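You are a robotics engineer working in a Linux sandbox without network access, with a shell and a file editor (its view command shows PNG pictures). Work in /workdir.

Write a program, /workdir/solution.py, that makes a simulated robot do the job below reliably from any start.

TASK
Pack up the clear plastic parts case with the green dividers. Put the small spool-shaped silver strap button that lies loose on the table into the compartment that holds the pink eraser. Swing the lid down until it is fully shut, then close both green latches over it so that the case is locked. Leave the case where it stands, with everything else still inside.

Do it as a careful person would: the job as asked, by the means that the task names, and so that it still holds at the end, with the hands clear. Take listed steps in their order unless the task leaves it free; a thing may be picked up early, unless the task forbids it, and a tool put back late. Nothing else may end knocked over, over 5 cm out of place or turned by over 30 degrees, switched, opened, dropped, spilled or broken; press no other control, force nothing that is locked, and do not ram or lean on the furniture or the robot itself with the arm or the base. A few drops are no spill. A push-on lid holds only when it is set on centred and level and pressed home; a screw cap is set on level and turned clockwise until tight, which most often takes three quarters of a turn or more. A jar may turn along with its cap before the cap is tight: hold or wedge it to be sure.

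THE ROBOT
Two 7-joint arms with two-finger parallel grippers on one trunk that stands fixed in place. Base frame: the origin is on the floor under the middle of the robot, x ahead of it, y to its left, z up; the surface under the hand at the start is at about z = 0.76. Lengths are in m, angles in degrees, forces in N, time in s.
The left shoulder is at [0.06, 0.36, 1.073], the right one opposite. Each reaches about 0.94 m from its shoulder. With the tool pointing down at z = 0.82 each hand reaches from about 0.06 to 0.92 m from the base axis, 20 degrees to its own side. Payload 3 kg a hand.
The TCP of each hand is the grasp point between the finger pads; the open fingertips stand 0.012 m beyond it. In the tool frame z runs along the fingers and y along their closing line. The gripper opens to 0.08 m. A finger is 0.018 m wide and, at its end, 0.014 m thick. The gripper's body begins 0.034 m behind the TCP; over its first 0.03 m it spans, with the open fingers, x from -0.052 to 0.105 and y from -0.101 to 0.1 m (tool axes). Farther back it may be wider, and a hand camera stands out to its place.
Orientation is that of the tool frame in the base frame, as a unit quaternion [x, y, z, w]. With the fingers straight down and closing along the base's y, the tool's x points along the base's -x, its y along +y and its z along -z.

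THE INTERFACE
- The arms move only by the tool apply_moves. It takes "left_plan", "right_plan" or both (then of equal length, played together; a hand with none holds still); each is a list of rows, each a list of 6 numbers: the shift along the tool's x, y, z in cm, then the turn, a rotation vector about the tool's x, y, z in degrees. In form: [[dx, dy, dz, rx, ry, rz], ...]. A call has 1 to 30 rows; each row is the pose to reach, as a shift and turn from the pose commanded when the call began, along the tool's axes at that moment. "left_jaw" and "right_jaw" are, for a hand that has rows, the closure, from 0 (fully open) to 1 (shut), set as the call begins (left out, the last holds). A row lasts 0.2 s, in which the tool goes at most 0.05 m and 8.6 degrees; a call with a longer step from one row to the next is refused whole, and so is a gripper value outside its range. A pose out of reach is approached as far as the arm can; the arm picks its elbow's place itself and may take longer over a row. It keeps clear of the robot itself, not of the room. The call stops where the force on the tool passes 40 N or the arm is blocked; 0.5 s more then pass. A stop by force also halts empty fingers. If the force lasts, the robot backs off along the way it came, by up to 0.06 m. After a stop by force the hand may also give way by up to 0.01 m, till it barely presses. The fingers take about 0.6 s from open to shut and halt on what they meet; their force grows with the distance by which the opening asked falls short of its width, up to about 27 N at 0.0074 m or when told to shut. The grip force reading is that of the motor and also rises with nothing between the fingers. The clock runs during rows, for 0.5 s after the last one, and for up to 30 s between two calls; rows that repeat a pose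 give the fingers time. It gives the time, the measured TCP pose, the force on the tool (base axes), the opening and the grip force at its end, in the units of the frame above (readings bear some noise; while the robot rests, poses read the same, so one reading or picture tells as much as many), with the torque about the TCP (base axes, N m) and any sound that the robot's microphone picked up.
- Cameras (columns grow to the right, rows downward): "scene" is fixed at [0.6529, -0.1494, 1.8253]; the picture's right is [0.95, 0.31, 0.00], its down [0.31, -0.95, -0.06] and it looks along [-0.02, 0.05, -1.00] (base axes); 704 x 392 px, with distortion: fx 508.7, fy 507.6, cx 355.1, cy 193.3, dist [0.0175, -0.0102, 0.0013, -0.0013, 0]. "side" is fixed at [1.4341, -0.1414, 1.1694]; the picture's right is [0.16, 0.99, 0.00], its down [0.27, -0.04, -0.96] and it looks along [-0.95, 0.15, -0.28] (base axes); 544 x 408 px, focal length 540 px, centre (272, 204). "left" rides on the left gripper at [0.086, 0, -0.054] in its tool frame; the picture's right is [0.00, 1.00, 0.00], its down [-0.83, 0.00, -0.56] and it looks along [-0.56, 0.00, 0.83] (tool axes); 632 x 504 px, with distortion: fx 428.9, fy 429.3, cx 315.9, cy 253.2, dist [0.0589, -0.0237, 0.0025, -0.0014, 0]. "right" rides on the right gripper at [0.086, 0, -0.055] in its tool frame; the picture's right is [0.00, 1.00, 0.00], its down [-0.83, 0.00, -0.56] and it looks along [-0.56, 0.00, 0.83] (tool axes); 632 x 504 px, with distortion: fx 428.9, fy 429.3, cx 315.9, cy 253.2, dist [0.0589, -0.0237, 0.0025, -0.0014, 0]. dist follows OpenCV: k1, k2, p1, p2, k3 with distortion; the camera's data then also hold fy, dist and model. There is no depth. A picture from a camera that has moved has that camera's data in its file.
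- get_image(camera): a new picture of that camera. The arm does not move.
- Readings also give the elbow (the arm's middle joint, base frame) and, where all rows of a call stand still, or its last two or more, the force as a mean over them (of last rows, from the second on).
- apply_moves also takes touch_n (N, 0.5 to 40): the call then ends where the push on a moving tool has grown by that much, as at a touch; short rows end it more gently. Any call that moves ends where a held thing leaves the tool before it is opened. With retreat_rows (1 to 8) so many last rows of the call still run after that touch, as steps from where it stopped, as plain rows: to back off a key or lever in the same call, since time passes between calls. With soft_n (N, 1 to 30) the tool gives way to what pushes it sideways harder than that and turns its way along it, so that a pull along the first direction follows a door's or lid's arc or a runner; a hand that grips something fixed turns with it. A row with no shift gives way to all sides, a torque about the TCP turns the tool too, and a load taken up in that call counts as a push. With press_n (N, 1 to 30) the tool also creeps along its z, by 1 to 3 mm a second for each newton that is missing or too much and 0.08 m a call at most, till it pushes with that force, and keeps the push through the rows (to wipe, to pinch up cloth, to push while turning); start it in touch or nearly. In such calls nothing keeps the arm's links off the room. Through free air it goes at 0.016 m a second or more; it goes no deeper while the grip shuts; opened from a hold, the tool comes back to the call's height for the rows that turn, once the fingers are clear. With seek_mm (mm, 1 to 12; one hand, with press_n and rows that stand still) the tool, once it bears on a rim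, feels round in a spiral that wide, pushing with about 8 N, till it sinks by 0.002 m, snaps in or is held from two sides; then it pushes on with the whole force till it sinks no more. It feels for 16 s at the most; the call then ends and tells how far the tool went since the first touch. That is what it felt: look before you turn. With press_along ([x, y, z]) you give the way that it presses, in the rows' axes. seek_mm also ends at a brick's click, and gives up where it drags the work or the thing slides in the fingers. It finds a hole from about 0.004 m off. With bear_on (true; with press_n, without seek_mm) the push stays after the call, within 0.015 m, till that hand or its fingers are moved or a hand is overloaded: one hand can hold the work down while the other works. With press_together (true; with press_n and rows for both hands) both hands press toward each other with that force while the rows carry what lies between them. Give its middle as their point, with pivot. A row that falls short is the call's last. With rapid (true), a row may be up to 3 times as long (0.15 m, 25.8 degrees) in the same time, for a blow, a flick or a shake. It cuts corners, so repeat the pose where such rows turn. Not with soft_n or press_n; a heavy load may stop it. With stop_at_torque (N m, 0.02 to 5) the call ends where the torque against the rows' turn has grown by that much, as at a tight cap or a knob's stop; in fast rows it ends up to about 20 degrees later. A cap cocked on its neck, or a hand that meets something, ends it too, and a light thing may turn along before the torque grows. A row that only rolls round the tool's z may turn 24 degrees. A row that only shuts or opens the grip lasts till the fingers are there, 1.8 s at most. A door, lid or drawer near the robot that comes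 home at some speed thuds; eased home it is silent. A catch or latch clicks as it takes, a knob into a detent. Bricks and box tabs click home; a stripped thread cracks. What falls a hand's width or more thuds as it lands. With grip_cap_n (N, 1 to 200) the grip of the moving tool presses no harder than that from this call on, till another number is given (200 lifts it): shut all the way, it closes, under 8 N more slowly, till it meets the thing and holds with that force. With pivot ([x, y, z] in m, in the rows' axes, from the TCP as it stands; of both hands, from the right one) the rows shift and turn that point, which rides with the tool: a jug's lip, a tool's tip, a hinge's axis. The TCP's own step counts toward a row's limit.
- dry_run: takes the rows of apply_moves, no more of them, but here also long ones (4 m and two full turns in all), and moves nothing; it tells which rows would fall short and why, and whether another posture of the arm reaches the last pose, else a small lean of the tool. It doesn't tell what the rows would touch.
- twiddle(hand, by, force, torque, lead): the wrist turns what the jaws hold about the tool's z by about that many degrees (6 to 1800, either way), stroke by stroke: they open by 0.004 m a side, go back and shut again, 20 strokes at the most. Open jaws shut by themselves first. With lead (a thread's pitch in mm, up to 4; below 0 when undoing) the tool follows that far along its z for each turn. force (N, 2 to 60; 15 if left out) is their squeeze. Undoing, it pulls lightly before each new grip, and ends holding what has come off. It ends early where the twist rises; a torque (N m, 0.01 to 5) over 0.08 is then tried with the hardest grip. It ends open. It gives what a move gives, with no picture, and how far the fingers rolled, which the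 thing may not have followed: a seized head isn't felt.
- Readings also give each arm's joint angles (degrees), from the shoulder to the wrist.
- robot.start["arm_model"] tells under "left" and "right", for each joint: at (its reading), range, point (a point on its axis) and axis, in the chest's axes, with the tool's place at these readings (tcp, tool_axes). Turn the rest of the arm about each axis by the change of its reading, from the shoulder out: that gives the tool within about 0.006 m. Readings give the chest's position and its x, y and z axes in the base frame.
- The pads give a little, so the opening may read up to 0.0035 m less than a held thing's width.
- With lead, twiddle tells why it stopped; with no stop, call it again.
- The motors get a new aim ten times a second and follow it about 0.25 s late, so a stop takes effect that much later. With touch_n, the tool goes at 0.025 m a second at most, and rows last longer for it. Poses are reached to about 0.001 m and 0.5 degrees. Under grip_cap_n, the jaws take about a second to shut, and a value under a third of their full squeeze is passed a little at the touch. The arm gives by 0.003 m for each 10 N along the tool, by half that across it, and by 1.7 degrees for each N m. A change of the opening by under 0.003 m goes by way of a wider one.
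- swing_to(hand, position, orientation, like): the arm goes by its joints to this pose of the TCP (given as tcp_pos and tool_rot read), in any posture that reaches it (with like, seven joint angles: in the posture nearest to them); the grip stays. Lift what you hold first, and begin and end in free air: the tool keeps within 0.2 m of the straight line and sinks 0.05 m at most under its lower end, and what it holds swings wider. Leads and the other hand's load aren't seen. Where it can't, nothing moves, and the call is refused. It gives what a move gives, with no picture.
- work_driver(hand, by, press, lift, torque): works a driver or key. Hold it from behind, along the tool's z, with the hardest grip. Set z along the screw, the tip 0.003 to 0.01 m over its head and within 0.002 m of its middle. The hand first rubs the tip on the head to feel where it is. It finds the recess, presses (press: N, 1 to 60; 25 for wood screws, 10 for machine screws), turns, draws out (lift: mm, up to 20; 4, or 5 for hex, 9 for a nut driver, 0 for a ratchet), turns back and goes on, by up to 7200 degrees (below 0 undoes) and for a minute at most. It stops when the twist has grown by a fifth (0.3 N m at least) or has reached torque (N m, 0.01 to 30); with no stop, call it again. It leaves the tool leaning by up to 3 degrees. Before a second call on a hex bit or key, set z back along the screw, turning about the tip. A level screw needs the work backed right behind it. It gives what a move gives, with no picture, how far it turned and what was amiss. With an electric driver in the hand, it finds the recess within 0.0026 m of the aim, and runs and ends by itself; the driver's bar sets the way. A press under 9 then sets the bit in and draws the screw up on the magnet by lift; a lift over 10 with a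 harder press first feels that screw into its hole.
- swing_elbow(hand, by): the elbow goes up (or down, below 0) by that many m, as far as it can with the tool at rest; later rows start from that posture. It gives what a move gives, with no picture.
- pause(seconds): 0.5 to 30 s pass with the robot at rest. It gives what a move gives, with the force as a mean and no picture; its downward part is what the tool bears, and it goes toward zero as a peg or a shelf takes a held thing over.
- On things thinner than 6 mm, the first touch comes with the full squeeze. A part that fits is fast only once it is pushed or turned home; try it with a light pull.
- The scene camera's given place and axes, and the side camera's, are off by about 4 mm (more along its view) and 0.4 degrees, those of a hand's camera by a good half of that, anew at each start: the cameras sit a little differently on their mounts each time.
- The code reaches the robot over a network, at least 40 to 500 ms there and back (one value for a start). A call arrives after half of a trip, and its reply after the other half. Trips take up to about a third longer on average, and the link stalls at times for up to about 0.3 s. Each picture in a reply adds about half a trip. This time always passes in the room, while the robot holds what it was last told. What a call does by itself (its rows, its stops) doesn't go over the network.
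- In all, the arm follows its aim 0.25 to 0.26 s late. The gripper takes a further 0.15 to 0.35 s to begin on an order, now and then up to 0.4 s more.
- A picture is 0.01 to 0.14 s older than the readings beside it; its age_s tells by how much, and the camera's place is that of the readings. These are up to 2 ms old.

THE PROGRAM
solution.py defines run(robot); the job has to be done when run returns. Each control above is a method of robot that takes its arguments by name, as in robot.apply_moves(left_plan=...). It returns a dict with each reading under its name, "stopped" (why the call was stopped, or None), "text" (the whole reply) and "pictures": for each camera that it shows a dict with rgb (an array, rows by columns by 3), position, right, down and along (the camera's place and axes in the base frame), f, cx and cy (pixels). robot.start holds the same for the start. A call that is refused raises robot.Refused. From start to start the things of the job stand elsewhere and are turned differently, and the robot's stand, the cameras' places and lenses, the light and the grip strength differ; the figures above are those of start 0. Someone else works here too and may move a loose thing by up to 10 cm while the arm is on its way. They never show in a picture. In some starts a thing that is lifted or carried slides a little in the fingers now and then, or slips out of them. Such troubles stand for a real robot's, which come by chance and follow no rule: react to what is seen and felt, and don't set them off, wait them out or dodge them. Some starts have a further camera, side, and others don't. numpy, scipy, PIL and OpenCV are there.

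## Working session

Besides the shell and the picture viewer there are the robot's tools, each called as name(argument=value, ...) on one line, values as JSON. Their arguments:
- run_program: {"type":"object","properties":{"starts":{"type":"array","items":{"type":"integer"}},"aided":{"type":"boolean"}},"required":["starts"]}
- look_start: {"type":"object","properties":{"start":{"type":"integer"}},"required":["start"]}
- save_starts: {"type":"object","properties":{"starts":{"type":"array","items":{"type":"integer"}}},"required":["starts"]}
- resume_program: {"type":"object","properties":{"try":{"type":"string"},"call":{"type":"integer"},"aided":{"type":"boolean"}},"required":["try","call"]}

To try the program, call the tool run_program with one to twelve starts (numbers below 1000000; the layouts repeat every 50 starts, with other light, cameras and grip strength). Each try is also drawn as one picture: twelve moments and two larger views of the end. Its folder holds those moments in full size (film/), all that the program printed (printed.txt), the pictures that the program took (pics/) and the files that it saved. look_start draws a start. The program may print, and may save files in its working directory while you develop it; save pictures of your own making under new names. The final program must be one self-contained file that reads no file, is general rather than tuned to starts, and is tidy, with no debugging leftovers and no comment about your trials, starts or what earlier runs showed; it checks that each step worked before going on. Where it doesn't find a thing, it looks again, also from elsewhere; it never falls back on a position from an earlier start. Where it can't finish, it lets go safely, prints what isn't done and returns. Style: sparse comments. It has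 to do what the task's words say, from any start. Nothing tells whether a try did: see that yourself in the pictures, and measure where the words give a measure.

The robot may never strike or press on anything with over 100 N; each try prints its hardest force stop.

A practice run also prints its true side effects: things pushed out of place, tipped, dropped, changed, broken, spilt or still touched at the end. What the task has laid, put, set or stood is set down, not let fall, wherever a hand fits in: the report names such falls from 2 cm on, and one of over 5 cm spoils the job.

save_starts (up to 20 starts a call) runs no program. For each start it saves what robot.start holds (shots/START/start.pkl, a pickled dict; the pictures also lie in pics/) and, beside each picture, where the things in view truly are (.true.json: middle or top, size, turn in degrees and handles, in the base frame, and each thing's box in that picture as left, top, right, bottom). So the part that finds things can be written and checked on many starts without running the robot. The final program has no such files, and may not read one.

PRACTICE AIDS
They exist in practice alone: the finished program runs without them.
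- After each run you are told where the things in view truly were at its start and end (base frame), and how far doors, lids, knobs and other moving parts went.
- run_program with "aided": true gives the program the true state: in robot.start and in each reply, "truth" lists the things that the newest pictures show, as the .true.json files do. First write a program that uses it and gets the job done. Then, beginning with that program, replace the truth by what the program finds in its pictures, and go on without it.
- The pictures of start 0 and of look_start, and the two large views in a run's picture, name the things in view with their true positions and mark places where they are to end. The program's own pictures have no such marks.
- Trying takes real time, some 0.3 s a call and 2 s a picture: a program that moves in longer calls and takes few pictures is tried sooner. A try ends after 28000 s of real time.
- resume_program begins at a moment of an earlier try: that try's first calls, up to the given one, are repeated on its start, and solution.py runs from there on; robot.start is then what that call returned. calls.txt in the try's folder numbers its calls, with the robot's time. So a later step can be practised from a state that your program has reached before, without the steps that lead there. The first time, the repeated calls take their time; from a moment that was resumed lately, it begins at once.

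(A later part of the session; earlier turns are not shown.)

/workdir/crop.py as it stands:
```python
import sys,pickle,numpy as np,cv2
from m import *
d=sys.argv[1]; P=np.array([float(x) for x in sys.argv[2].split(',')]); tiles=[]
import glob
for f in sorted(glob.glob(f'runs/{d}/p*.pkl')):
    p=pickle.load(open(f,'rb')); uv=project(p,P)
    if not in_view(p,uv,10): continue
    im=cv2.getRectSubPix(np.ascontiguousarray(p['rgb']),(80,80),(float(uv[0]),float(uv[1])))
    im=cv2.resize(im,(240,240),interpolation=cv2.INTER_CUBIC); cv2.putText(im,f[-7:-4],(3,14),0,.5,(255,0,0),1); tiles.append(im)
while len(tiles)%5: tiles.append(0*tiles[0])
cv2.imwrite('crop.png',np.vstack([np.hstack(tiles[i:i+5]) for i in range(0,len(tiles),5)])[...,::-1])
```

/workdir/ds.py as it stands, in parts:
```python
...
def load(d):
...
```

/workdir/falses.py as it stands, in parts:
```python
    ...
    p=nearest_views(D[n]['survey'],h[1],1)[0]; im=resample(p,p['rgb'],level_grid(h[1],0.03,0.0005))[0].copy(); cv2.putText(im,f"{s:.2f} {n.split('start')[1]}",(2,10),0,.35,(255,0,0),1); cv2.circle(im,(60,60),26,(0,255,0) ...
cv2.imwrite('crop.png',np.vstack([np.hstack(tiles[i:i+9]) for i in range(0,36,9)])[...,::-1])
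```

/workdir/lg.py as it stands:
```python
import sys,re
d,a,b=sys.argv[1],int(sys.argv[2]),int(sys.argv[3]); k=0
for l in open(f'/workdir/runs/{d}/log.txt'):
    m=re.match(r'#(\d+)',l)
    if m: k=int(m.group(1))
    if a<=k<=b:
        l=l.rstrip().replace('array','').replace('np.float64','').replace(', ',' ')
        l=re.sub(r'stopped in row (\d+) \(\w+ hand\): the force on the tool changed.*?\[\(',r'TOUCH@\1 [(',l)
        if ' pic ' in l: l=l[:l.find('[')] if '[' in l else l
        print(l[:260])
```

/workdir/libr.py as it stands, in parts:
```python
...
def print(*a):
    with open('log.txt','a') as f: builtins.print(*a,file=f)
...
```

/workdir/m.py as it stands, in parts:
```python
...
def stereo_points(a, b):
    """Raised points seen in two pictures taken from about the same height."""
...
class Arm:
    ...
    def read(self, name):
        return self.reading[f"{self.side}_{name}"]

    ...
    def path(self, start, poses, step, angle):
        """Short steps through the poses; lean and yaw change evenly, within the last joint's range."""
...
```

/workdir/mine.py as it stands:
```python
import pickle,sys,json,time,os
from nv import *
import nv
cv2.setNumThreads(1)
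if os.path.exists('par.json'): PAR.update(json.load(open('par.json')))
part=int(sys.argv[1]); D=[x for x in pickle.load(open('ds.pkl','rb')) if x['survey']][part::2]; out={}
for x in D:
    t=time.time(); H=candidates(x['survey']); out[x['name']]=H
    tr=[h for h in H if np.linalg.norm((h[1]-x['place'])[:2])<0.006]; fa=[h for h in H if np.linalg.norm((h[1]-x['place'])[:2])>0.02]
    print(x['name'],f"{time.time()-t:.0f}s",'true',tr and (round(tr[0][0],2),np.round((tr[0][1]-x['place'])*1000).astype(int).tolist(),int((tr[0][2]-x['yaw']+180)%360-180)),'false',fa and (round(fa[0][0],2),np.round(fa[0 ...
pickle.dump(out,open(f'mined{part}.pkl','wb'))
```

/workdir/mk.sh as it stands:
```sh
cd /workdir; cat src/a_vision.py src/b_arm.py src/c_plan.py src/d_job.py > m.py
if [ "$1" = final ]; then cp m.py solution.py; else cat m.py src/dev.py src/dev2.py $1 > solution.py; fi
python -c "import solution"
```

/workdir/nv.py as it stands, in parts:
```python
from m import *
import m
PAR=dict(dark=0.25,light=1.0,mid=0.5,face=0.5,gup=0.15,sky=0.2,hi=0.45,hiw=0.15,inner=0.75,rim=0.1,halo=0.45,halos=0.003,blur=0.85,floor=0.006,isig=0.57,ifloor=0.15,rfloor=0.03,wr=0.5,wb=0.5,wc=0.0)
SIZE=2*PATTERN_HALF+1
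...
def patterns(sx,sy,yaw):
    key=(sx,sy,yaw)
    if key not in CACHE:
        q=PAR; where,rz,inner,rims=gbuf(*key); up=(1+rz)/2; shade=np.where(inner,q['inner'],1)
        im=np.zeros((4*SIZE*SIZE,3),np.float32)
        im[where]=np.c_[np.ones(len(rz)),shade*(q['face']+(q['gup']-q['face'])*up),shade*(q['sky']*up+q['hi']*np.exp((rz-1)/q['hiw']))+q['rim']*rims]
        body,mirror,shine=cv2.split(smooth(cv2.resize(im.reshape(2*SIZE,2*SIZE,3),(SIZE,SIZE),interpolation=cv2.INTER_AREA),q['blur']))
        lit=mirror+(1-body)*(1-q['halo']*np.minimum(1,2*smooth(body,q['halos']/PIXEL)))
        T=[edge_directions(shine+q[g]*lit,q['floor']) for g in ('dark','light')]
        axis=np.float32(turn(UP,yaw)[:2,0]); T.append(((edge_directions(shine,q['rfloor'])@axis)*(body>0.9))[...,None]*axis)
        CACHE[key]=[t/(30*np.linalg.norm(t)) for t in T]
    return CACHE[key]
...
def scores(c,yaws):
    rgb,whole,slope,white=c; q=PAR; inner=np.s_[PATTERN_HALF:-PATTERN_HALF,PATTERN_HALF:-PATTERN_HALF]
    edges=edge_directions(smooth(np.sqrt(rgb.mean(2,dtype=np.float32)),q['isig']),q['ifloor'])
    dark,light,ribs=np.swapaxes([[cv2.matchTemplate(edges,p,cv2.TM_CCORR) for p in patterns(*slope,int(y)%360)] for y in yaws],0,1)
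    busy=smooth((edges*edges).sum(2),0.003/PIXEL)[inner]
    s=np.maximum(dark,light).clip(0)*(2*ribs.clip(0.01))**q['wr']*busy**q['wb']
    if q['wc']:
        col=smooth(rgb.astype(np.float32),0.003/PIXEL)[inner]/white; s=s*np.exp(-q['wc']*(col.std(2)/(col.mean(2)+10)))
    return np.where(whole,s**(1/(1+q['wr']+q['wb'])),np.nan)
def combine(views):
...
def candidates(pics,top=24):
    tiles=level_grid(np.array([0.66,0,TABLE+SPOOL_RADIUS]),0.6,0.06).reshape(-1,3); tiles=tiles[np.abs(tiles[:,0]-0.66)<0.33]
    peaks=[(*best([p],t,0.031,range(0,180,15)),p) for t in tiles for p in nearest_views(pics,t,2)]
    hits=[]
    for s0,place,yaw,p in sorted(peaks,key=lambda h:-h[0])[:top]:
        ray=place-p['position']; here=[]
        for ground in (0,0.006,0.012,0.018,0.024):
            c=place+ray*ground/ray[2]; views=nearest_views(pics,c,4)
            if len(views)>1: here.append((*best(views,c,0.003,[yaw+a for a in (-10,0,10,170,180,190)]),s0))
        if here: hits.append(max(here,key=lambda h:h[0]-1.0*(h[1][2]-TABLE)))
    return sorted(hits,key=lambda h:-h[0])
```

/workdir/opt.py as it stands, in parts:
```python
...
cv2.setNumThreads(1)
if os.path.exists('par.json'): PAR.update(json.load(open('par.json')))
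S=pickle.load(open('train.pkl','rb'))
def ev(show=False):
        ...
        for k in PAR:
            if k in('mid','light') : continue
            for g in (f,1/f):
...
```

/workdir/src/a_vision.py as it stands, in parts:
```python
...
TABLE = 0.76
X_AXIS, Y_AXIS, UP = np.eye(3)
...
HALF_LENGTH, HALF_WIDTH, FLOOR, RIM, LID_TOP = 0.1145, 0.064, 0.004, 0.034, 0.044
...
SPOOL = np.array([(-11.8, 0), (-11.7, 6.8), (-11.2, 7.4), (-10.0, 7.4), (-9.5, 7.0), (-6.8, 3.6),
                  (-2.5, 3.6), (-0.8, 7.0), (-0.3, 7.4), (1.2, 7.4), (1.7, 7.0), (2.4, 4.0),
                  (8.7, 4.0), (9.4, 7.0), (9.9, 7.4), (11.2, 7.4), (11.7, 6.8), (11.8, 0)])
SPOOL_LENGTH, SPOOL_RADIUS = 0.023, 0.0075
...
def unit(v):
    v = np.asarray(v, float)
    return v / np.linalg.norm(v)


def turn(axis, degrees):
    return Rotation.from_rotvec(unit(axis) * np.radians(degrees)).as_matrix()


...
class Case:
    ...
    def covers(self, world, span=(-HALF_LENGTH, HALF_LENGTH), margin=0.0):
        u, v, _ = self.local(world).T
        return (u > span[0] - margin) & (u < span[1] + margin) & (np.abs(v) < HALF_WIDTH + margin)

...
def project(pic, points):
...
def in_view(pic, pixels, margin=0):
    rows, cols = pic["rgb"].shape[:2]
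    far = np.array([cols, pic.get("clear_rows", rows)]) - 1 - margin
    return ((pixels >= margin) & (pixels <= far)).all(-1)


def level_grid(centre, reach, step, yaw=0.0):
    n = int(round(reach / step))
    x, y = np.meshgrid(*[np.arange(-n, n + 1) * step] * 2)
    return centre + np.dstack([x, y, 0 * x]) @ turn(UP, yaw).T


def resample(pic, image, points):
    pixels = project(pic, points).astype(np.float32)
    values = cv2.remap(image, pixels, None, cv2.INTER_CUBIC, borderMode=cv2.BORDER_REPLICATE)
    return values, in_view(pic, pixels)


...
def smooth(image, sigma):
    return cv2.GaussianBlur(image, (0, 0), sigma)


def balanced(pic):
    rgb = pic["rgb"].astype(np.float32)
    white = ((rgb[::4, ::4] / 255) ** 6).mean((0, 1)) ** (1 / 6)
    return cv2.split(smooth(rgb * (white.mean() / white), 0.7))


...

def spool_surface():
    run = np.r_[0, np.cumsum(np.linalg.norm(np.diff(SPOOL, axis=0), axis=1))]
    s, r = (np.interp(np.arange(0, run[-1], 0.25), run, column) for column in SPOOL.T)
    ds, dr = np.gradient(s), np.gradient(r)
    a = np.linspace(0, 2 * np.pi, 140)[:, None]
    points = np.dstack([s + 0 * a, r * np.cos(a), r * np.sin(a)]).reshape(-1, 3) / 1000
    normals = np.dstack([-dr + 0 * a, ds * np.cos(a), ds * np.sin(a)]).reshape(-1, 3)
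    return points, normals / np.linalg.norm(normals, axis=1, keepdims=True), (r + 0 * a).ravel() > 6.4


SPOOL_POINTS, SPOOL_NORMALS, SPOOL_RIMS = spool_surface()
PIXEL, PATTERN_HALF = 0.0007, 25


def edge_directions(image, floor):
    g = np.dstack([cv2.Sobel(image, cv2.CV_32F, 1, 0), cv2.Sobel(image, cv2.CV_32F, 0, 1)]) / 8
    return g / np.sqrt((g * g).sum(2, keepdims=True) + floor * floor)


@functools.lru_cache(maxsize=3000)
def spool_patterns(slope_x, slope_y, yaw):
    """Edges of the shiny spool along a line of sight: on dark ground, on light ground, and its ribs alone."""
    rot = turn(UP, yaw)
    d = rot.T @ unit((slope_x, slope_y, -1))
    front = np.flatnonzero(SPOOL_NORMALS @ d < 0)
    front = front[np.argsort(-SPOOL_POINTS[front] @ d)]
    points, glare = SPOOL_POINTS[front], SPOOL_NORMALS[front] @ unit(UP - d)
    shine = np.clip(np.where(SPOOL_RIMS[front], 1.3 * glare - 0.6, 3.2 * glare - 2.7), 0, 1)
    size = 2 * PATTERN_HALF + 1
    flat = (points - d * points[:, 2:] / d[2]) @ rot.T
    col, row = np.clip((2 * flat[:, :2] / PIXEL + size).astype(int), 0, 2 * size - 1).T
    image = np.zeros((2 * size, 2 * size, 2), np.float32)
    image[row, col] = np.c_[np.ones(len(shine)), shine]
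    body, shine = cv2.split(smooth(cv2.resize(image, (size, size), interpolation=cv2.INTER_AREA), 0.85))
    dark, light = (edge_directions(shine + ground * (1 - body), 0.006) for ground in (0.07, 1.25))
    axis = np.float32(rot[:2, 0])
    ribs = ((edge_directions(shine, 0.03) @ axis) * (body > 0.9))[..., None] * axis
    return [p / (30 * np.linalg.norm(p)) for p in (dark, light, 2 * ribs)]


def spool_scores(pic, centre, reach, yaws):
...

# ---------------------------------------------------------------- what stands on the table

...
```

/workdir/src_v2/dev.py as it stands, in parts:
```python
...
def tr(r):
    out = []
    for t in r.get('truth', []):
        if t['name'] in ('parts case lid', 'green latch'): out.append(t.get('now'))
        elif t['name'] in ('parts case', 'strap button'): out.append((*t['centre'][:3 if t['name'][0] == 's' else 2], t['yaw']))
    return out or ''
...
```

```bash
cd /workdir; timeout 570 python opt.py 520
```

```text
[0.302 0.334 0.147]
pos [0.54 0.63 0.8  0.86 0.89] ['start116.4', 'start2', 'start145.3']
neg [0.26 0.32 0.41 0.5  0.55] ['start119.4', 'start114.5', 'start136.2']
npos [0.63 0.67 0.78 0.85 0.91] ['start145.3', 'start109.0', 'start6']
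nneg [0.28 0.33 0.42 0.51 0.59] ['start119.3', 'start114.4', 'start119.2']
nmiss [0.43 0.52 0.6  0.71 0.75] ['start5.in', 'start108.2', 'start1.in']
gap [0.02 0.04 0.04 0.04]
0.5608746136366968 4.346099138259888
0.792 {'dark': 0.5625, 'light': 1.0, 'mid': 0.5, 'face': 0.1481, 'gup': 0.15, 'sky': 0.3, 'hi': 0.675, 'hiw': 0.15, 'inner': 1.6875, 'rim': 0.0296, 'halo': 0.3, 'halos': 0.0045, 'blur': 0.85, 'floor': 0.0135, 'isig': 0.57, 'ifloor': 0.5062, 'rfloor': 0.2278, 'wr': 0.5, 'wb': 0.2222, 'wc': 0.5}
0.88 {'dark': 0.5625, 'light': 1.0, 'mid': 0.5, 'face': 0.1481, 'gup': 0.15, 'sky': 0.3, 'hi': 1.1408, 'hiw': 0.15, 'inner': 1.6875, 'rim': 0.0296, 'halo': 0.3, 'halos': 0.0059, 'blur': 0.2976, 'floor': 0.0135, 'isig': 0.57, 'ifloor': 0.8556, 'rfloor': 0.2962, 'wr': 0.3846, 'wb': 0.1709, 'wc': 0.65}
0.916 {'dark': 0.8555, 'light': 1.0, 'mid': 0.5, 'face': 0.1288, 'gup': 0.15, 'sky': 0.2268, 'hi': 1.3119, 'hiw': 0.15, 'inner': 1.4674, 'rim': 0.0296, 'halo': 0.3, 'halos': 0.0067, 'blur': 0.2976, 'floor': 0.0135, 'isig': 0.4957, 'ifloor': 0.9839, 'rfloor': 0.3917, 'wr': 0.3846, 'wb': 0.1709, 'wc': 0.65}
[0.527 0.49  0.238]
pos [0.25 0.28 0.34 0.43 0.44] ['start145.3', 'start12', 'start2']
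neg [0.05 0.06 0.1  0.15 0.19] ['start111.4', 'start145.5', 'start111.4']
npos [0.24 0.28 0.35 0.42 0.46] ['start1', 'start5', 'start145.3']
nneg [0.02 0.07 0.11 0.16 0.17] ['start13', 'start1.in', 'start4.in']
nmiss [0.13 0.16 0.22 0.29 0.32] ['start4.in', 'start117.4', 'start7.in']
gap [0.04 0.04 0.04 0.04]
```

```bash
cd /workdir; cp par.json parA.json; python - <<'E'
s=open('nv.py').read()
s=s.replace("wr=0.5,wb=0.5,wc=0.0)","wr=0.5,wb=0.5,wc=0.0,pool=3.0)")
s=s.replace("""    edges=edge_directions(smooth(np.sqrt(rgb.mean(2,dtype=np.float32)),q['isig']),q['ifloor'])
""","""    g=smooth(np.sqrt(rgb.mean(2,dtype=np.float32)),q['isig']); g=np.dstack([cv2.Sobel(g,cv2.CV_32F,1,0),cv2.Sobel(g,cv2.CV_32F,0,1)])/8
    edges=g/np.sqrt(smooth((g*g).sum(2),q['pool'])+q['ifloor']**2)[...,None]
""")
open('nv.py','w').write(s)
import json
json.dump(dict(dark=0.3,face=0.4,gup=0.15,sky=0.22,hi=0.7,hiw=0.15,inner=0.9,rim=0.05,halo=0.35,halos=0.004,blur=0.6,floor=0.03,isig=0.55,ifloor=0.25,rfloor=0.2,wr=0.45,wb=0.2,wc=0.6,pool=3.0),open('par.json','w'))
E
timeout 575 python opt.py 530
```

```text
[0.376 0.372 0.209]
pos [0.49 0.55 0.76 0.82 0.85] ['start145.3', 'start145.5', 'start116.4']
neg [0.15 0.21 0.3  0.37 0.5 ] ['start117.4', 'start111.5', 'start111.4']
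npos [0.51 0.6  0.74 0.81 0.89] ['start145.3', 'start145.0', 'start6']
nneg [0.17 0.22 0.31 0.41 0.46] ['start119.3', 'start4.in', 'start1.in']
nmiss [0.28 0.39 0.47 0.61 0.69] ['start5.in', 'start4.in', 'start111.1']
gap [0.05 0.06 0.09 0.1 ]
0.682913540670267 5.678530693054199
0.895 {'dark': 0.0889, 'light': 1.0, 'mid': 0.5, 'face': 0.6, 'gup': 0.0444, 'sky': 0.1467, 'hi': 1.05, 'hiw': 0.15, 'inner': 0.9, 'rim': 0.0044, 'halo': 0.35, 'halos': 0.004, 'blur': 0.2667, 'floor': 0.03, 'isig': 0.825, 'ifloor': 0.5625, 'rfloor': 0.675, 'wr': 0.45, 'wb': 0.0889, 'wc': 0.4, 'pool': 0.8889}
0.947 {'dark': 0.0889, 'light': 1.0, 'mid': 0.5, 'face': 0.4615, 'gup': 0.0444, 'sky': 0.0514, 'hi': 0.8077, 'hiw': 0.0888, 'inner': 0.6923, 'rim': 0.0044, 'halo': 0.35, 'halos': 0.004, 'blur': 0.2667, 'floor': 0.0231, 'isig': 0.825, 'ifloor': 0.5625, 'rfloor': 0.675, 'wr': 0.45, 'wb': 0.0889, 'wc': 0.4, 'pool': 1.1556}
0.947 {'dark': 0.0889, 'light': 1.0, 'mid': 0.5, 'face': 0.4615, 'gup': 0.0444, 'sky': 0.0514, 'hi': 0.8077, 'hiw': 0.0888, 'inner': 0.6923, 'rim': 0.0044, 'halo': 0.35, 'halos': 0.004, 'blur': 0.2667, 'floor': 0.0231, 'isig': 0.825, 'ifloor': 0.5625, 'rfloor': 0.675, 'wr': 0.45, 'wb': 0.0889, 'wc': 0.4, 'pool': 1.1556}
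[0.519 0.53  0.274]
pos [0.34 0.37 0.44 0.54 0.56] ['start2', 'start12', 'start145.3']
neg [0.07 0.1  0.15 0.19 0.26] ['start111.4', 'start145.5', 'start117.4']
npos [0.35 0.38 0.47 0.56 0.58] ['start1', 'start6', 'start110.1']
nneg [0.06 0.11 0.15 0.22 0.23] ['start13', 'start1.in', 'start110.4']
nmiss [0.17 0.22 0.28 0.37 0.42] ['start4.in', 'start5.in', 'start108.0']
gap [0.06 0.07 0.07 0.08]
```

```bash
cd /workdir; cp par.json parB.json; python - <<'E'
s=open('nv.py').read()
s=s.replace("""    edges=g/np.sqrt(smooth((g*g).sum(2),q['pool'])+q['ifloor']**2)[...,None]
""","""    edges=g/np.sqrt((g*g).sum(2)+q['ifloor']**2)[...,None]
""")
s=s.replace("""    busy=smooth((edges*edges).sum(2),0.003/PIXEL)[inner]
""","").replace("*busy**q['wb']","").replace("+q['wb']","")
s=s.replace("shade*(q['face']+(q['gup']-q['face'])*up),shade*(q['sky']*up+q['hi']*np.exp((rz-1)/q['hiw']))+q['rim']*rims]","shade*q['face']*(1-up),np.exp((rz-1)/q['hiw'])*q['hi']]")
s=s.replace("cv2.split(smooth(cv2.resize(im.reshape(2*SIZE,2*SIZE,3),(SIZE,SIZE),interpolation=cv2.INTER_AREA),q['blur']))","cv2.split(cv2.resize(im.reshape(2*SIZE,2*SIZE,3),(SIZE,SIZE),interpolation=cv2.INTER_AREA))")
import re
s=re.sub(r"PAR=dict\(.*\)\n","PAR=dict(dark=0.09,light=1.0,face=0.5,hi=0.8,hiw=0.1,inner=0.7,halo=0.35,halos=0.004,floor=0.023,isig=0.82,ifloor=0.56,rfloor=0.7,wr=0.5,wc=0.4)\n",s)
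s=s.replace("h[0]-1.0*(h[1][2]-TABLE)","h[0]-0.6*(h[1][2]-TABLE)")
open('nv.py','w').write(s)
E
rm par.json; timeout 60 python opt.py 0 | head -8; rm par.json; (python mine.py 0 > mine0.txt 2>&1 &); python mine.py 1 > mine1.txt 2>&1 & sleep 500; wc -l mine?.txt
```

```text
[0.373 0.41  0.239]
pos [0.21 0.27 0.39 0.47 0.5 ] ['start12', 'start5', 'start119.0']
neg [0.04 0.08 0.12 0.17 0.2 ] ['start111.4', 'start110.1', 'start110.2']
npos [0.24 0.3  0.39 0.48 0.53] ['start5', 'start119.0', 'start114.4']
nneg [0.05 0.08 0.12 0.19 0.19] ['start48.in', 'start110.4', 'start1.in']
nmiss [0.13 0.17 0.23 0.31 0.36] ['start4.in', 'start108.0', 'start110.3']
gap [0.03 0.05 0.05 0.06]
0.7151140805738373 5.6223204135894775
  35 mine0.txt
  34 mine1.txt
  69 totalTraceback (most recent call last):
  File "/workdir/opt.py", line 30, in <module>
    print(round(cur,3),{k:round(v,4) for k,v in PAR.items()},flush=True); json.dump(PAR,open('par.json','w'))
    ~~~~~^^^^^^^^^^^^^^^^^^^^^^^^^^^^^^^^^^^^^^^^^^^^^^^^^^^^^^^^^^^^^^^
BrokenPipeError: [Errno 32] Broken pipe
Exception ignored on flushing sys.stdout:
BrokenPipeError: [Errno 32] Broken pipe
```

```bash
cd /workdir; while pgrep -f mine.py >/dev/null; do sleep 5; done; cat > minesum.py <<'E'
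import pickle,numpy as np
D={x['name']:x for x in pickle.load(open('ds.pkl','rb'))}; M={**pickle.load(open('mined0.pkl','rb')),**pickle.load(open('mined1.pkl','rb'))}; R=[]
for n,H in M.items():
    x=D[n]; tr=[h for h in H if np.linalg.norm((h[1]-x['place'])[:2])<0.007]; fa=[h[0] for h in H if np.linalg.norm((h[1]-x['place'])[:2])>0.02]
    R.append((round(tr[0][0],2) if tr else 0,round(max(fa or [0]),2),n[4:],np.round((tr[0][1]-x['place'])*1000).astype(int).tolist() if tr else 0,np.linalg.norm((H[0][1]-x['place'])[:2])<0.007))
print('lowest true',sorted(R)[:4]); print('highest false',sorted(R,key=lambda r:-r[1])[:4]); print('top is true',sum(r[4] for r in R),len(R))
print('errors',[(r[2],r[3]) for r in R if r[3] and np.abs(r[3]).max()>=3])
E
python minesum.py; python prep.py; timeout 400 python opt.py 330
```

```text
lowest true [(0.2, 0.17, 'start12', [2, -3, 0], np.True_), (0.26, 0.14, 'start5', [0, 1, 0], np.True_), (0.26, 0.16, 'start30', [0, -3, 0], np.True_), (0.27, 0.16, 'start119.0', [-2, 2, 0], np.True_)]
highest false [(0.33, 0.25, 'start117.5', [-1, 0, 0], np.True_), (0.33, 0.23, 'start108.4', [-1, 0, 0], np.True_), (0.36, 0.23, 'start145.5', [-1, 0, 0], np.True_), (0.37, 0.22, 'start110.5', [0, 2, 0], np.True_)]
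top is true 82 82
errors [('start31', [-3, 2, 0]), ('start42', [-3, -5, 6]), ('start12', [2, -3, 0]), ('start30', [0, -3, 0]), ('start6', [-4, 0, 0]), ('start114.4', [-3, 1, 3])]
{'pos': 82, 'neg': 491, 'npos': 74, 'nneg': 148, 'nmiss': 148}
[0.312 0.337 0.232]
pos [0.21 0.28 0.4  0.48 0.5 ] ['start12', 'start5', 'start119.0']
neg [0.04 0.08 0.14 0.2  0.25] ['start117.5', 'start145.5', 'start108.4']
npos [0.24 0.3  0.41 0.49 0.53] ['start5', 'start119.0', 'start116.0']
nneg [0.05 0.09 0.15 0.22 0.23] ['start111.3', 'start6', 'start13']
nmiss [0.13 0.18 0.25 0.33 0.36] ['start4.in', 'start4.in', 'start110.0']
gap [0.03 0.03 0.03 0.04]
0.6071663268555156 6.788830518722534
0.89 {'dark': 0.0267, 'light': 1.0, 'face': 0.3333, 'hi': 46.132, 'hiw': 0.1, 'inner': 0.3111, 'halo': 0.2333, 'halos': 0.006, 'floor': 0.0153, 'isig': 0.82, 'ifloor': 0.84, 'rfloor': 0.7, 'wr': 0.5, 'wc': 1.35}
0.905 {'dark': 0.0347, 'light': 1.0, 'face': 0.3333, 'hi': 46.132, 'hiw': 0.1, 'inner': 0.3111, 'halo': 0.2333, 'halos': 0.006, 'floor': 0.0153, 'isig': 0.6308, 'ifloor': 0.84, 'rfloor': 0.7, 'wr': 0.5, 'wc': 1.35}
0.905 {'dark': 0.0347, 'light': 1.0, 'face': 0.3333, 'hi': 46.132, 'hiw': 0.1, 'inner': 0.3111, 'halo': 0.2333, 'halos': 0.006, 'floor': 0.0153, 'isig': 0.6308, 'ifloor': 0.84, 'rfloor': 0.7, 'wr': 0.5, 'wc': 1.35}
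[0.51  0.474 0.278]
pos [0.29 0.31 0.38 0.47 0.52] ['start145.5', 'start12', 'start119.4']
neg [0.04 0.07 0.12 0.17 0.23] ['start117.5', 'start111.4', 'start111.4']
npos [0.29 0.31 0.39 0.47 0.51] ['start110.1', 'start119.4', 'start5']
nneg [0.04 0.08 0.12 0.19 0.22] ['start12', 'start13', 'start111.1']
nmiss [0.12 0.16 0.24 0.31 0.33] ['start108.1', 'start4.in', 'start4.in']
gap [0.05 0.06 0.06 0.06]
```

```bash
cd /workdir; cp par.json parC.json; python - <<'E'
s=open('nv.py').read()
s=s.replace("""    edges=g/np.sqrt((g*g).sum(2)+q['ifloor']**2)[...,None]
""","""    e=(g*g).sum(2); edges=g/np.sqrt((smooth(e,q['pool']) if q['pool'] else e)+q['ifloor']**2)[...,None]
""")
s=s.replace("shade*q['face']*(1-up),np.exp((rz-1)/q['hiw'])*q['hi']]","shade*q['face']*(1-up),np.exp((rz-1)/q['hiw'])*q['hi']+q['sky']*up*shade]")
s=s.replace("wr=0.5,wc=0.4)","wr=0.5,wc=0.4,sky=0,pool=0)")
open('nv.py','w').write(s)
E
cat > abl.py <<'E'
import sys,json
from opt import *
base=dict(PAR)
for ch in eval(sys.argv[1]):
    PAR.update(base); PAR.update(ch); print(ch,round(ev(),3),flush=True)
E
echo '{"dark":0.09,"face":0.46,"hi":0.8,"hiw":0.09,"inner":0.7,"halo":0.35,"halos":0.004,"floor":0.023,"isig":0.82,"ifloor":0.56,"rfloor":0.7,"wr":0.45,"wc":0.8}' > par.json
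python abl.py "[{},dict(sky=.05),dict(sky=.15),dict(pool=1.2),dict(dark=.02),dict(dark=.001),dict(dark=.2),dict(dark=.02,hi=3),dict(dark=.02,hi=3,hiw=.15),dict(dark=.02,hi=1,hiw=.2),dict(dark=.02,sky=.1,pool=1.2,wc=1.3),dict(floor=.008),dict(floor=.008,sky=.1)]"
```

```text
{} 0.559
{'sky': 0.05} 0.861
{'sky': 0.15} 0.878
{'pool': 1.2} 0.564
{'dark': 0.02} 0.703
{'dark': 0.001} 0.707
{'dark': 0.2} 0.279
{'dark': 0.02, 'hi': 3} 0.739
{'dark': 0.02, 'hi': 3, 'hiw': 0.15} 0.851
{'dark': 0.02, 'hi': 1, 'hiw': 0.2} 0.86
{'dark': 0.02, 'sky': 0.1, 'pool': 1.2, 'wc': 1.3} 0.869
{'floor': 0.008} 0.449
{'floor': 0.008, 'sky': 0.1} 0.855
```

```bash
cd /workdir; echo '{"dark":0.05,"face":0.46,"hi":0.8,"hiw":0.12,"inner":0.6,"halo":0.3,"halos":0.005,"floor":0.023,"isig":0.75,"ifloor":0.6,"rfloor":0.7,"wr":0.5,"wc":1.2,"sky":0.1}' > par.json; sed -i "s/if k in('mid','light') : continue/if k in('mid','light','pool','ifloor','wr','rfloor'): continue/" opt.py; timeout 570 python opt.py 480
```

```text
[0.505 0.48  0.275]
pos [0.34 0.35 0.43 0.52 0.57] ['start145.5', 'start110.5', 'start119.4']
neg [0.06 0.09 0.14 0.2  0.26] ['start117.5', 'start108.4', 'start145.5']
npos [0.33 0.35 0.43 0.54 0.58] ['start5', 'start1', 'start119.4']
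nneg [0.05 0.1  0.15 0.21 0.26] ['start13', 'start12', 'start4.in']
nmiss [0.15 0.2  0.27 0.34 0.37] ['start108.0', 'start108.0', 'start108.1']
gap [0.05 0.05 0.06 0.08]
0.9025972081735698 6.669065713882446
0.928 {'dark': 0.1125, 'light': 1.0, 'face': 0.46, 'hi': 0.8, 'hiw': 0.12, 'inner': 0.6, 'halo': 0.3, 'halos': 0.0075, 'floor': 0.0345, 'isig': 0.75, 'ifloor': 0.6, 'rfloor': 0.7, 'wr': 0.5, 'wc': 1.2, 'sky': 0.15, 'pool': 0}
0.941 {'dark': 0.1125, 'light': 1.0, 'face': 0.3538, 'hi': 1.04, 'hiw': 0.0923, 'inner': 0.6, 'halo': 0.3, 'halos': 0.0075, 'floor': 0.0449, 'isig': 0.75, 'ifloor': 0.6, 'rfloor': 0.7, 'wr': 0.5, 'wc': 1.2, 'sky': 0.15, 'pool': 0}
0.941 {'dark': 0.1125, 'light': 1.0, 'face': 0.3538, 'hi': 1.04, 'hiw': 0.0923, 'inner': 0.6, 'halo': 0.3, 'halos': 0.0075, 'floor': 0.0449, 'isig': 0.75, 'ifloor': 0.6, 'rfloor': 0.7, 'wr': 0.5, 'wc': 1.2, 'sky': 0.15, 'pool': 0}
[0.528 0.506 0.271]
pos [0.34 0.36 0.42 0.51 0.55] ['start145.5', 'start12', 'start119.4']
neg [0.06 0.08 0.14 0.19 0.25] ['start117.5', 'start111.4', 'start111.4']
npos [0.33 0.36 0.44 0.52 0.55] ['start110.1', 'start1', 'start5']
nneg [0.05 0.09 0.14 0.2  0.24] ['start13', 'start12', 'start4.in']
nmiss [0.12 0.19 0.27 0.35 0.37] ['start4.in', 'start4.in', 'start108.0']
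gap [0.05 0.05 0.06 0.07]
```

```bash
cd /workdir; python - <<'E'
p='src/a_vision.py'; s=open(p).read()
s=s.replace('''def balanced(pic):
    rgb = pic["rgb"].astype(np.float32)
    white = ((rgb[::4, ::4] / 255) ** 6).mean((0, 1)) ** (1 / 6)
    return cv2.split(smooth(rgb * (white.mean() / white), 0.7))
''','''def colour_gains(pic):
    white = ((pic["rgb"][::6, ::6] / np.float32(255)) ** 6).mean((0, 1)) ** (1 / 6)
    return white.mean() / white


def balanced(pic):
    return cv2.split(smooth(pic["rgb"] * colour_gains(pic), 0.7))
''')
a=s.index("def spool_surface():"); b=s.index("# ---------------------------------------------------------------- what stands on the table")
s=s[:a]+'''def spool_surface():
    """Points on the button, their normals, and the light that reaches them: the grooves' sides get less."""
    run = np.r_[0, np.cumsum(np.linalg.norm(np.diff(SPOOL, axis=0), axis=1))]
    s, r = (np.interp(np.arange(0, run[-1], 0.25), run, column) for column in SPOOL.T)
    ds, dr = np.gradient(s) / 0.25, np.gradient(r) / 0.25
    a = np.linspace(0, 2 * np.pi, 140)[:, None]
    points = np.dstack([s + 0 * a, r * np.cos(a), r * np.sin(a)]).reshape(-1, 3) / 1000
    normals = np.dstack([-dr + 0 * a, ds * np.cos(a), ds * np.sin(a)]).reshape(-1, 3)
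    light = np.where((np.abs(dr) > 0.3) & (np.abs(s) < 11) & (r < 7), 0.6, 1.0)
    return points, normals / np.linalg.norm(normals, axis=1, keepdims=True), np.tile(light, len(a))


SPOOL_POINTS, SPOOL_NORMALS, SPOOL_LIGHT = spool_surface()
PIXEL, PATTERN_HALF = 0.0007, 25


def edge_directions(image, floor):
    g = np.dstack([cv2.Sobel(image, cv2.CV_32F, 1, 0), cv2.Sobel(image, cv2.CV_32F, 0, 1)]) / 8
    return g / np.sqrt((g * g).sum(2, keepdims=True) + floor * floor)


@functools.lru_cache(maxsize=3000)
def spool_patterns(slope_x, slope_y, yaw):
    """Edges of the mirror-like spool along a line of sight: on dark ground, on light ground, and its ribs alone."""
    rot = turn(UP, yaw)
    d = rot.T @ unit((slope_x, slope_y, -1))
    front = np.flatnonzero(SPOOL_NORMALS @ d < 0)
    front = front[np.argsort(-SPOOL_POINTS[front] @ d)]
    points, normals, light = SPOOL_POINTS[front], SPOOL_NORMALS[front], SPOOL_LIGHT[front]
    skyward = (1 + d[2]) / 2 - (normals @ d) * normals[:, 2]
    size = 2 * PATTERN_HALF + 1
    flat = (points - d * points[:, 2:] / d[2]) @ rot.T
    col, row = np.clip((2 * flat[:, :2] / PIXEL + size).astype(int), 0, 2 * size - 1).T
    image = np.zeros((2 * size, 2 * size, 3), np.float32)
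    image[row, col] = np.c_[light > 0, 0.4 * light * (1 - skyward), 0.15 * light * skyward + np.exp(20 * skyward - 20)]
    body, mirror, shine = cv2.split(cv2.resize(image, (size, size), interpolation=cv2.INTER_AREA))
    ground = mirror + (1 - body) * (1 - 0.6 * smooth(body, 0.007 / PIXEL))
    axis = np.float32(rot[:2, 0])
    ribs = ((edge_directions(shine, 0.7) @ axis) * (body > 0.9))[..., None] * axis
    patterns = edge_directions(shine + 0.1 * ground, 0.04), edge_directions(shine + ground, 0.04), ribs
    return [p / (30 * np.linalg.norm(p)) for p in patterns]


def spool_scores(pic, centre, reach, yaws):
    """How well the button fits, by yaw and by place on the grid round `centre`; NaN where unseen."""
    rgb, seen = resample(pic, pic["rgb"], level_grid(centre, reach + PATTERN_HALF * PIXEL, PIXEL))
    edges = edge_directions(smooth(np.sqrt(rgb.mean(2, dtype=np.float32)), 0.75), 0.6)
    sight = centre - pic["position"]
    slope = np.round(sight[:2] / -sight[2] / 0.125) * 0.125
    fits = [[cv2.matchTemplate(edges, p, cv2.TM_CCORR) for p in spool_patterns(*slope, yaw % 360)] for yaw in yaws]
    dark, light, ribs = np.swapaxes(fits, 0, 1).clip(0)
    inner = np.s_[PATTERN_HALF:-PATTERN_HALF, PATTERN_HALF:-PATTERN_HALF]
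    whole = cv2.erode(seen.astype(np.uint8), np.ones((35, 35)))[inner] > 0
    colour = smooth(rgb * colour_gains(pic), 0.003 / PIXEL)[inner]
    grey = np.exp(-0.8 * colour.std(2) / (colour.mean(2) + 10))
    return np.where(whole, grey * np.cbrt(2 * ribs * np.maximum(dark, light) ** 2), np.nan)


def nearest_views(pics, place, count):
    seeing = [pic for pic in pics if in_view(pic, project(pic, place))]
    return sorted(seeing, key=lambda pic: np.linalg.norm(pic["position"] - place))[:count]


def best_spool(pics, centre, reach, yaws):
    """The best fit near `centre` as (score, place, yaw). Only a thing at the right height fits all views."""
    views = np.array([spool_scores(pic, centre, reach, yaws) for pic in pics])
    seen, views = ~np.isnan(views), np.nan_to_num(views)
    if len(pics) > 1:
        views = np.array([[smooth(cv2.dilate(s, np.ones((3, 3))), 0.6) for s in view] for view in views])
    score = (views * seen).sum(0) / np.maximum(seen.sum(0), min(2, len(pics)))
    k, row, col = np.unravel_index(score.argmax(), score.shape)
    return float(score[k, row, col]), level_grid(centre, reach, PIXEL)[row, col], int(yaws[k])


def spool_candidates(pics, case):
    """The best fits in single pictures, each followed along its ray to the height that suits all of them."""
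    def along_ray(peak):
        _, place, yaw, pic = peak
        ray, base = place - pic["position"], FLOOR * case.covers(place)
        for rise in (0, 0.008, 0.012, 0.016, 0.02):
            centre = place + ray * (base + rise) / ray[2]
            views = nearest_views(pics, centre, 4)
            if len(views) > 1:
                score, *pose = best_spool(views, centre, 0.003, yaw + np.array([-10, 0, 10, 170, 180, 190]))
                yield score - 0.02 * (rise > 0), *pose

    tiles = level_grid(np.array([0.66, 0.0, TABLE + SPOOL_RADIUS]), 0.6, 0.06).reshape(-1, 3)
    peaks = [(*best_spool([pic], tile, 0.031, range(0, 180, 15)), pic)
             for tile in tiles if abs(tile[0] - 0.66) < 0.33 for pic in nearest_views(pics, tile, 2)]
    hits = [max(along_ray(peak), key=lambda hit: hit[0], default=None)
            for peak in sorted(peaks, key=lambda peak: -peak[0])[:20]]
    return sorted(filter(None, hits), key=lambda hit: -hit[0])


'''+s[b:]
open(p,'w').write(s)
s=open('mine.py').read()
s=s.replace("from nv import *\nimport nv\n","from m import *\n").replace("if os.path.exists('par.json'): PAR.update(json.load(open('par.json')))\n","").replace("candidates(x['survey'])","spool_candidates(x['survey'],Case(*x['case']))")
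open('mine2.py','w').write(s)
E
sh mk.sh
(python mine2.py 0 > mine0.txt 2>&1 &); python mine2.py 1 > mine1.txt 2>&1 & sleep 60; head -3 mine0.txt
```

```text
009_start1 12s true (0.43, [0, -1, -1], -1) false (0.18, [0.41, 0.31, 0.77])
009_start13 12s true (0.45, [-2, -1, 0], -3) false (0.19, [0.43, 0.34, 0.78])
009_start22 10s true (0.49, [0, 0, -1], -2) false (0.18, [0.89, 0.21, 0.77])
```

```bash
cd /workdir; python lg.py 023_start116 130 142 | cut -c1-230; python crop.py 023_start116 0.534,-0.096,0.767; ls runs/023_start116/p*.pkl | tail -1
```

```text
#130 pic p37 left 
BUTTON 4 {'name': 'strap button' 'centre': [0.534 -0.096 0.767] 'size': [0.023 0.015 0.015] 'yaw': -126.0 'tilt': 113 'foot_top_z': [0.757 0.777]}
  cheapest 3.4s (1 (([ 0.532  -0.0981  0.7809]) ([ 0.0033  0.3669 -0.9303]) ([-0.5318  0.7885  0.309 ]) (0.037)))
#131 dry every row is in reach
#132 l t=258.6 n=16 p=[0.5315 -0.1363 0.8822] z=[0.01 0.37] q7=-1.7 F=[0.2 0.0 0.1] op=0.0374 g=0.0 [(0.534 -0.096 0.767 -126.0) (0.66 -0.216 176.0) 100.0 80.0 80.0]
#133 pic p38 left 
  near 0.41 [ 0.5361 -0.096   0.767 ] 250.0
  near (0.4125109016895294 ([ 0.5361 -0.096   0.767 ]) 250.0)
#134 l t=261.2 n=6 p=[0.5302 -0.1071 0.805] z=[0.01 0.37] q7=-0.8 F=[-0.1 -0.4 0.3] op=0.0374 g=0.1 [(0.534 -0.096 0.767 -126.0) (0.66 -0.216 176.0) 100.0 80.0 80.0]
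#135 l t=262.6 n=3 p=[0.5319 -0.1053 0.7995] z=[0.   0.37] q7=-0.6 F=[-1.0 -0.1 -0.3] op=0.0374 g=0.1 [(0.534 -0.096 0.767 -126.0) (0.66 -0.216 176.0) 100.0 80.0 80.0]
#136 l t=264.7 n=6 p=[0.5326 -0.1 0.7835] z=[0.   0.37] q7=-0.4 F=[-0.2 0.2 0.2] op=0.0374 g=0.0 [(0.534 -0.096 0.767 -126.0) (0.66 -0.216 176.0) 100.0 80.0 80.0]
#137 l t=266.1 n=3 p=[0.5318 -0.0985 0.7817] z=[0.   0.36] q7=-0.7 F=[1.2 0.3 1.4] op=0.037 g=0.1 [(0.534 -0.096 0.767 -126.0) (0.66 -0.216 176.0) 100.0 80.0 80.0]
#138 l t=268.8 n=6 p=[0.5321 -0.1008 0.7853] z=[0.   0.36] q7=-0.7 F=[-0.2 -3.6 7.9] op=0.0 g=17.7 [(0.539 -0.087 0.767 -133.0) (0.66 -0.216 176.0) 100.0 80.0 80.0]
#139 l t=271.6 n=6 p=[0.5321 -0.1008 0.7856] z=[0.01 0.36] q7=-0.6 F=[-0.3 0.0 0.4] op=0.0368 g=0.0 [(0.541 -0.085 0.767 -132.0) (0.66 -0.216 176.0) 100.0 80.0 80.0]
#140 l t=273.5 n=5 p=[0.5318 -0.1366 0.8795] z=[0.   0.37] q7=-1.4 F=[-0.1 -0.3 0.2] op=0.0368 g=0.0 [(0.541 -0.085 0.767 -132.0) (0.66 -0.216 176.0) 100.0 80.0 80.0]
PICKED False
#141 l t=277.9 n=18 p=[0.4202 0.4206 1.0971] z=[0. 0.] q7=4.5 F=[-1.0 0.2 -0.6] op=0.0368 g=0.1 [(0.541 -0.085 0.767 -132.0) (0.66 -0.216 176.0) 100.0 80.0 80.0]
runs/023_start116/p38.pkl
```

```bash
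cd /workdir; while pgrep -f mine2.py >/dev/null; do sleep 5; done; python minesum.py; cat > t32.py <<'E'
import pickle
from m import *
D=[x for x in pickle.load(open('ds.pkl','rb')) if x['survey'] and x['name'][:3]>'010'][::2]; tiles=[]
for x in D:
    P=np.vstack([stereo_points(a,b) for a,b in zip(x['survey'],x['survey'][1:])]); q=(P-x['place'])@turn(UP,x['yaw']); q=q[(np.abs(q[:,:2])<0.05).all(1)]
    im=np.zeros((101,101),np.uint8); c=np.int32(q[:,:2]*1000+50.5); np.maximum.at(im,(c[:,1],c[:,0]),np.uint8(np.clip((q[:,2]+0.0075)*1000*6,0,255)))
    im=cv2.applyColorMap(im,cv2.COLORMAP_JET)*(im>0)[...,None]; im=np.ascontiguousarray(im,np.uint8); cv2.rectangle(im,(38,42),(62,58),(255,255,255)); cv2.rectangle(im,(0,0),(100,100),(99,99,99)); cv2.putText(im,x['name'].split('start')[1],(2,10),0,.35,(255,255,255),1); tiles.append(im)
while len(tiles)%9: tiles.append(0*tiles[0])
cv2.imwrite('crop.png',cv2.resize(np.vstack([np.hstack(tiles[i:i+9]) for i in range(0,len(tiles),9)]),None,fx=1.3,fy=1.3,interpolation=cv2.INTER_NEAREST))
E
python t32.py
```

```text
lowest true [(0.31, 0.18, 'start12', [2, -2, 0], np.True_), (0.34, 0.23, 'start145.5', [-1, 0, 0], np.True_), (0.35, 0.21, 'start110.4', [0, 1, 0], np.True_), (0.36, 0.16, 'start2', [0, 0, -1], np.True_)]
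highest false [(0.39, 0.26, 'start117.5', [-1, 1, 0], np.True_), (0.37, 0.24, 'start108.4', [-2, 0, 0], np.True_), (0.51, 0.24, 'start111.5', [-1, 0, 0], np.True_), (0.48, 0.24, 'start117.4', [-1, 0, 0], np.True_)]
top is true 82 82
errors [('start31', [-3, 2, 0]), ('start42', [0, -5, 0]), ('start6', [-4, 0, 0])]
```

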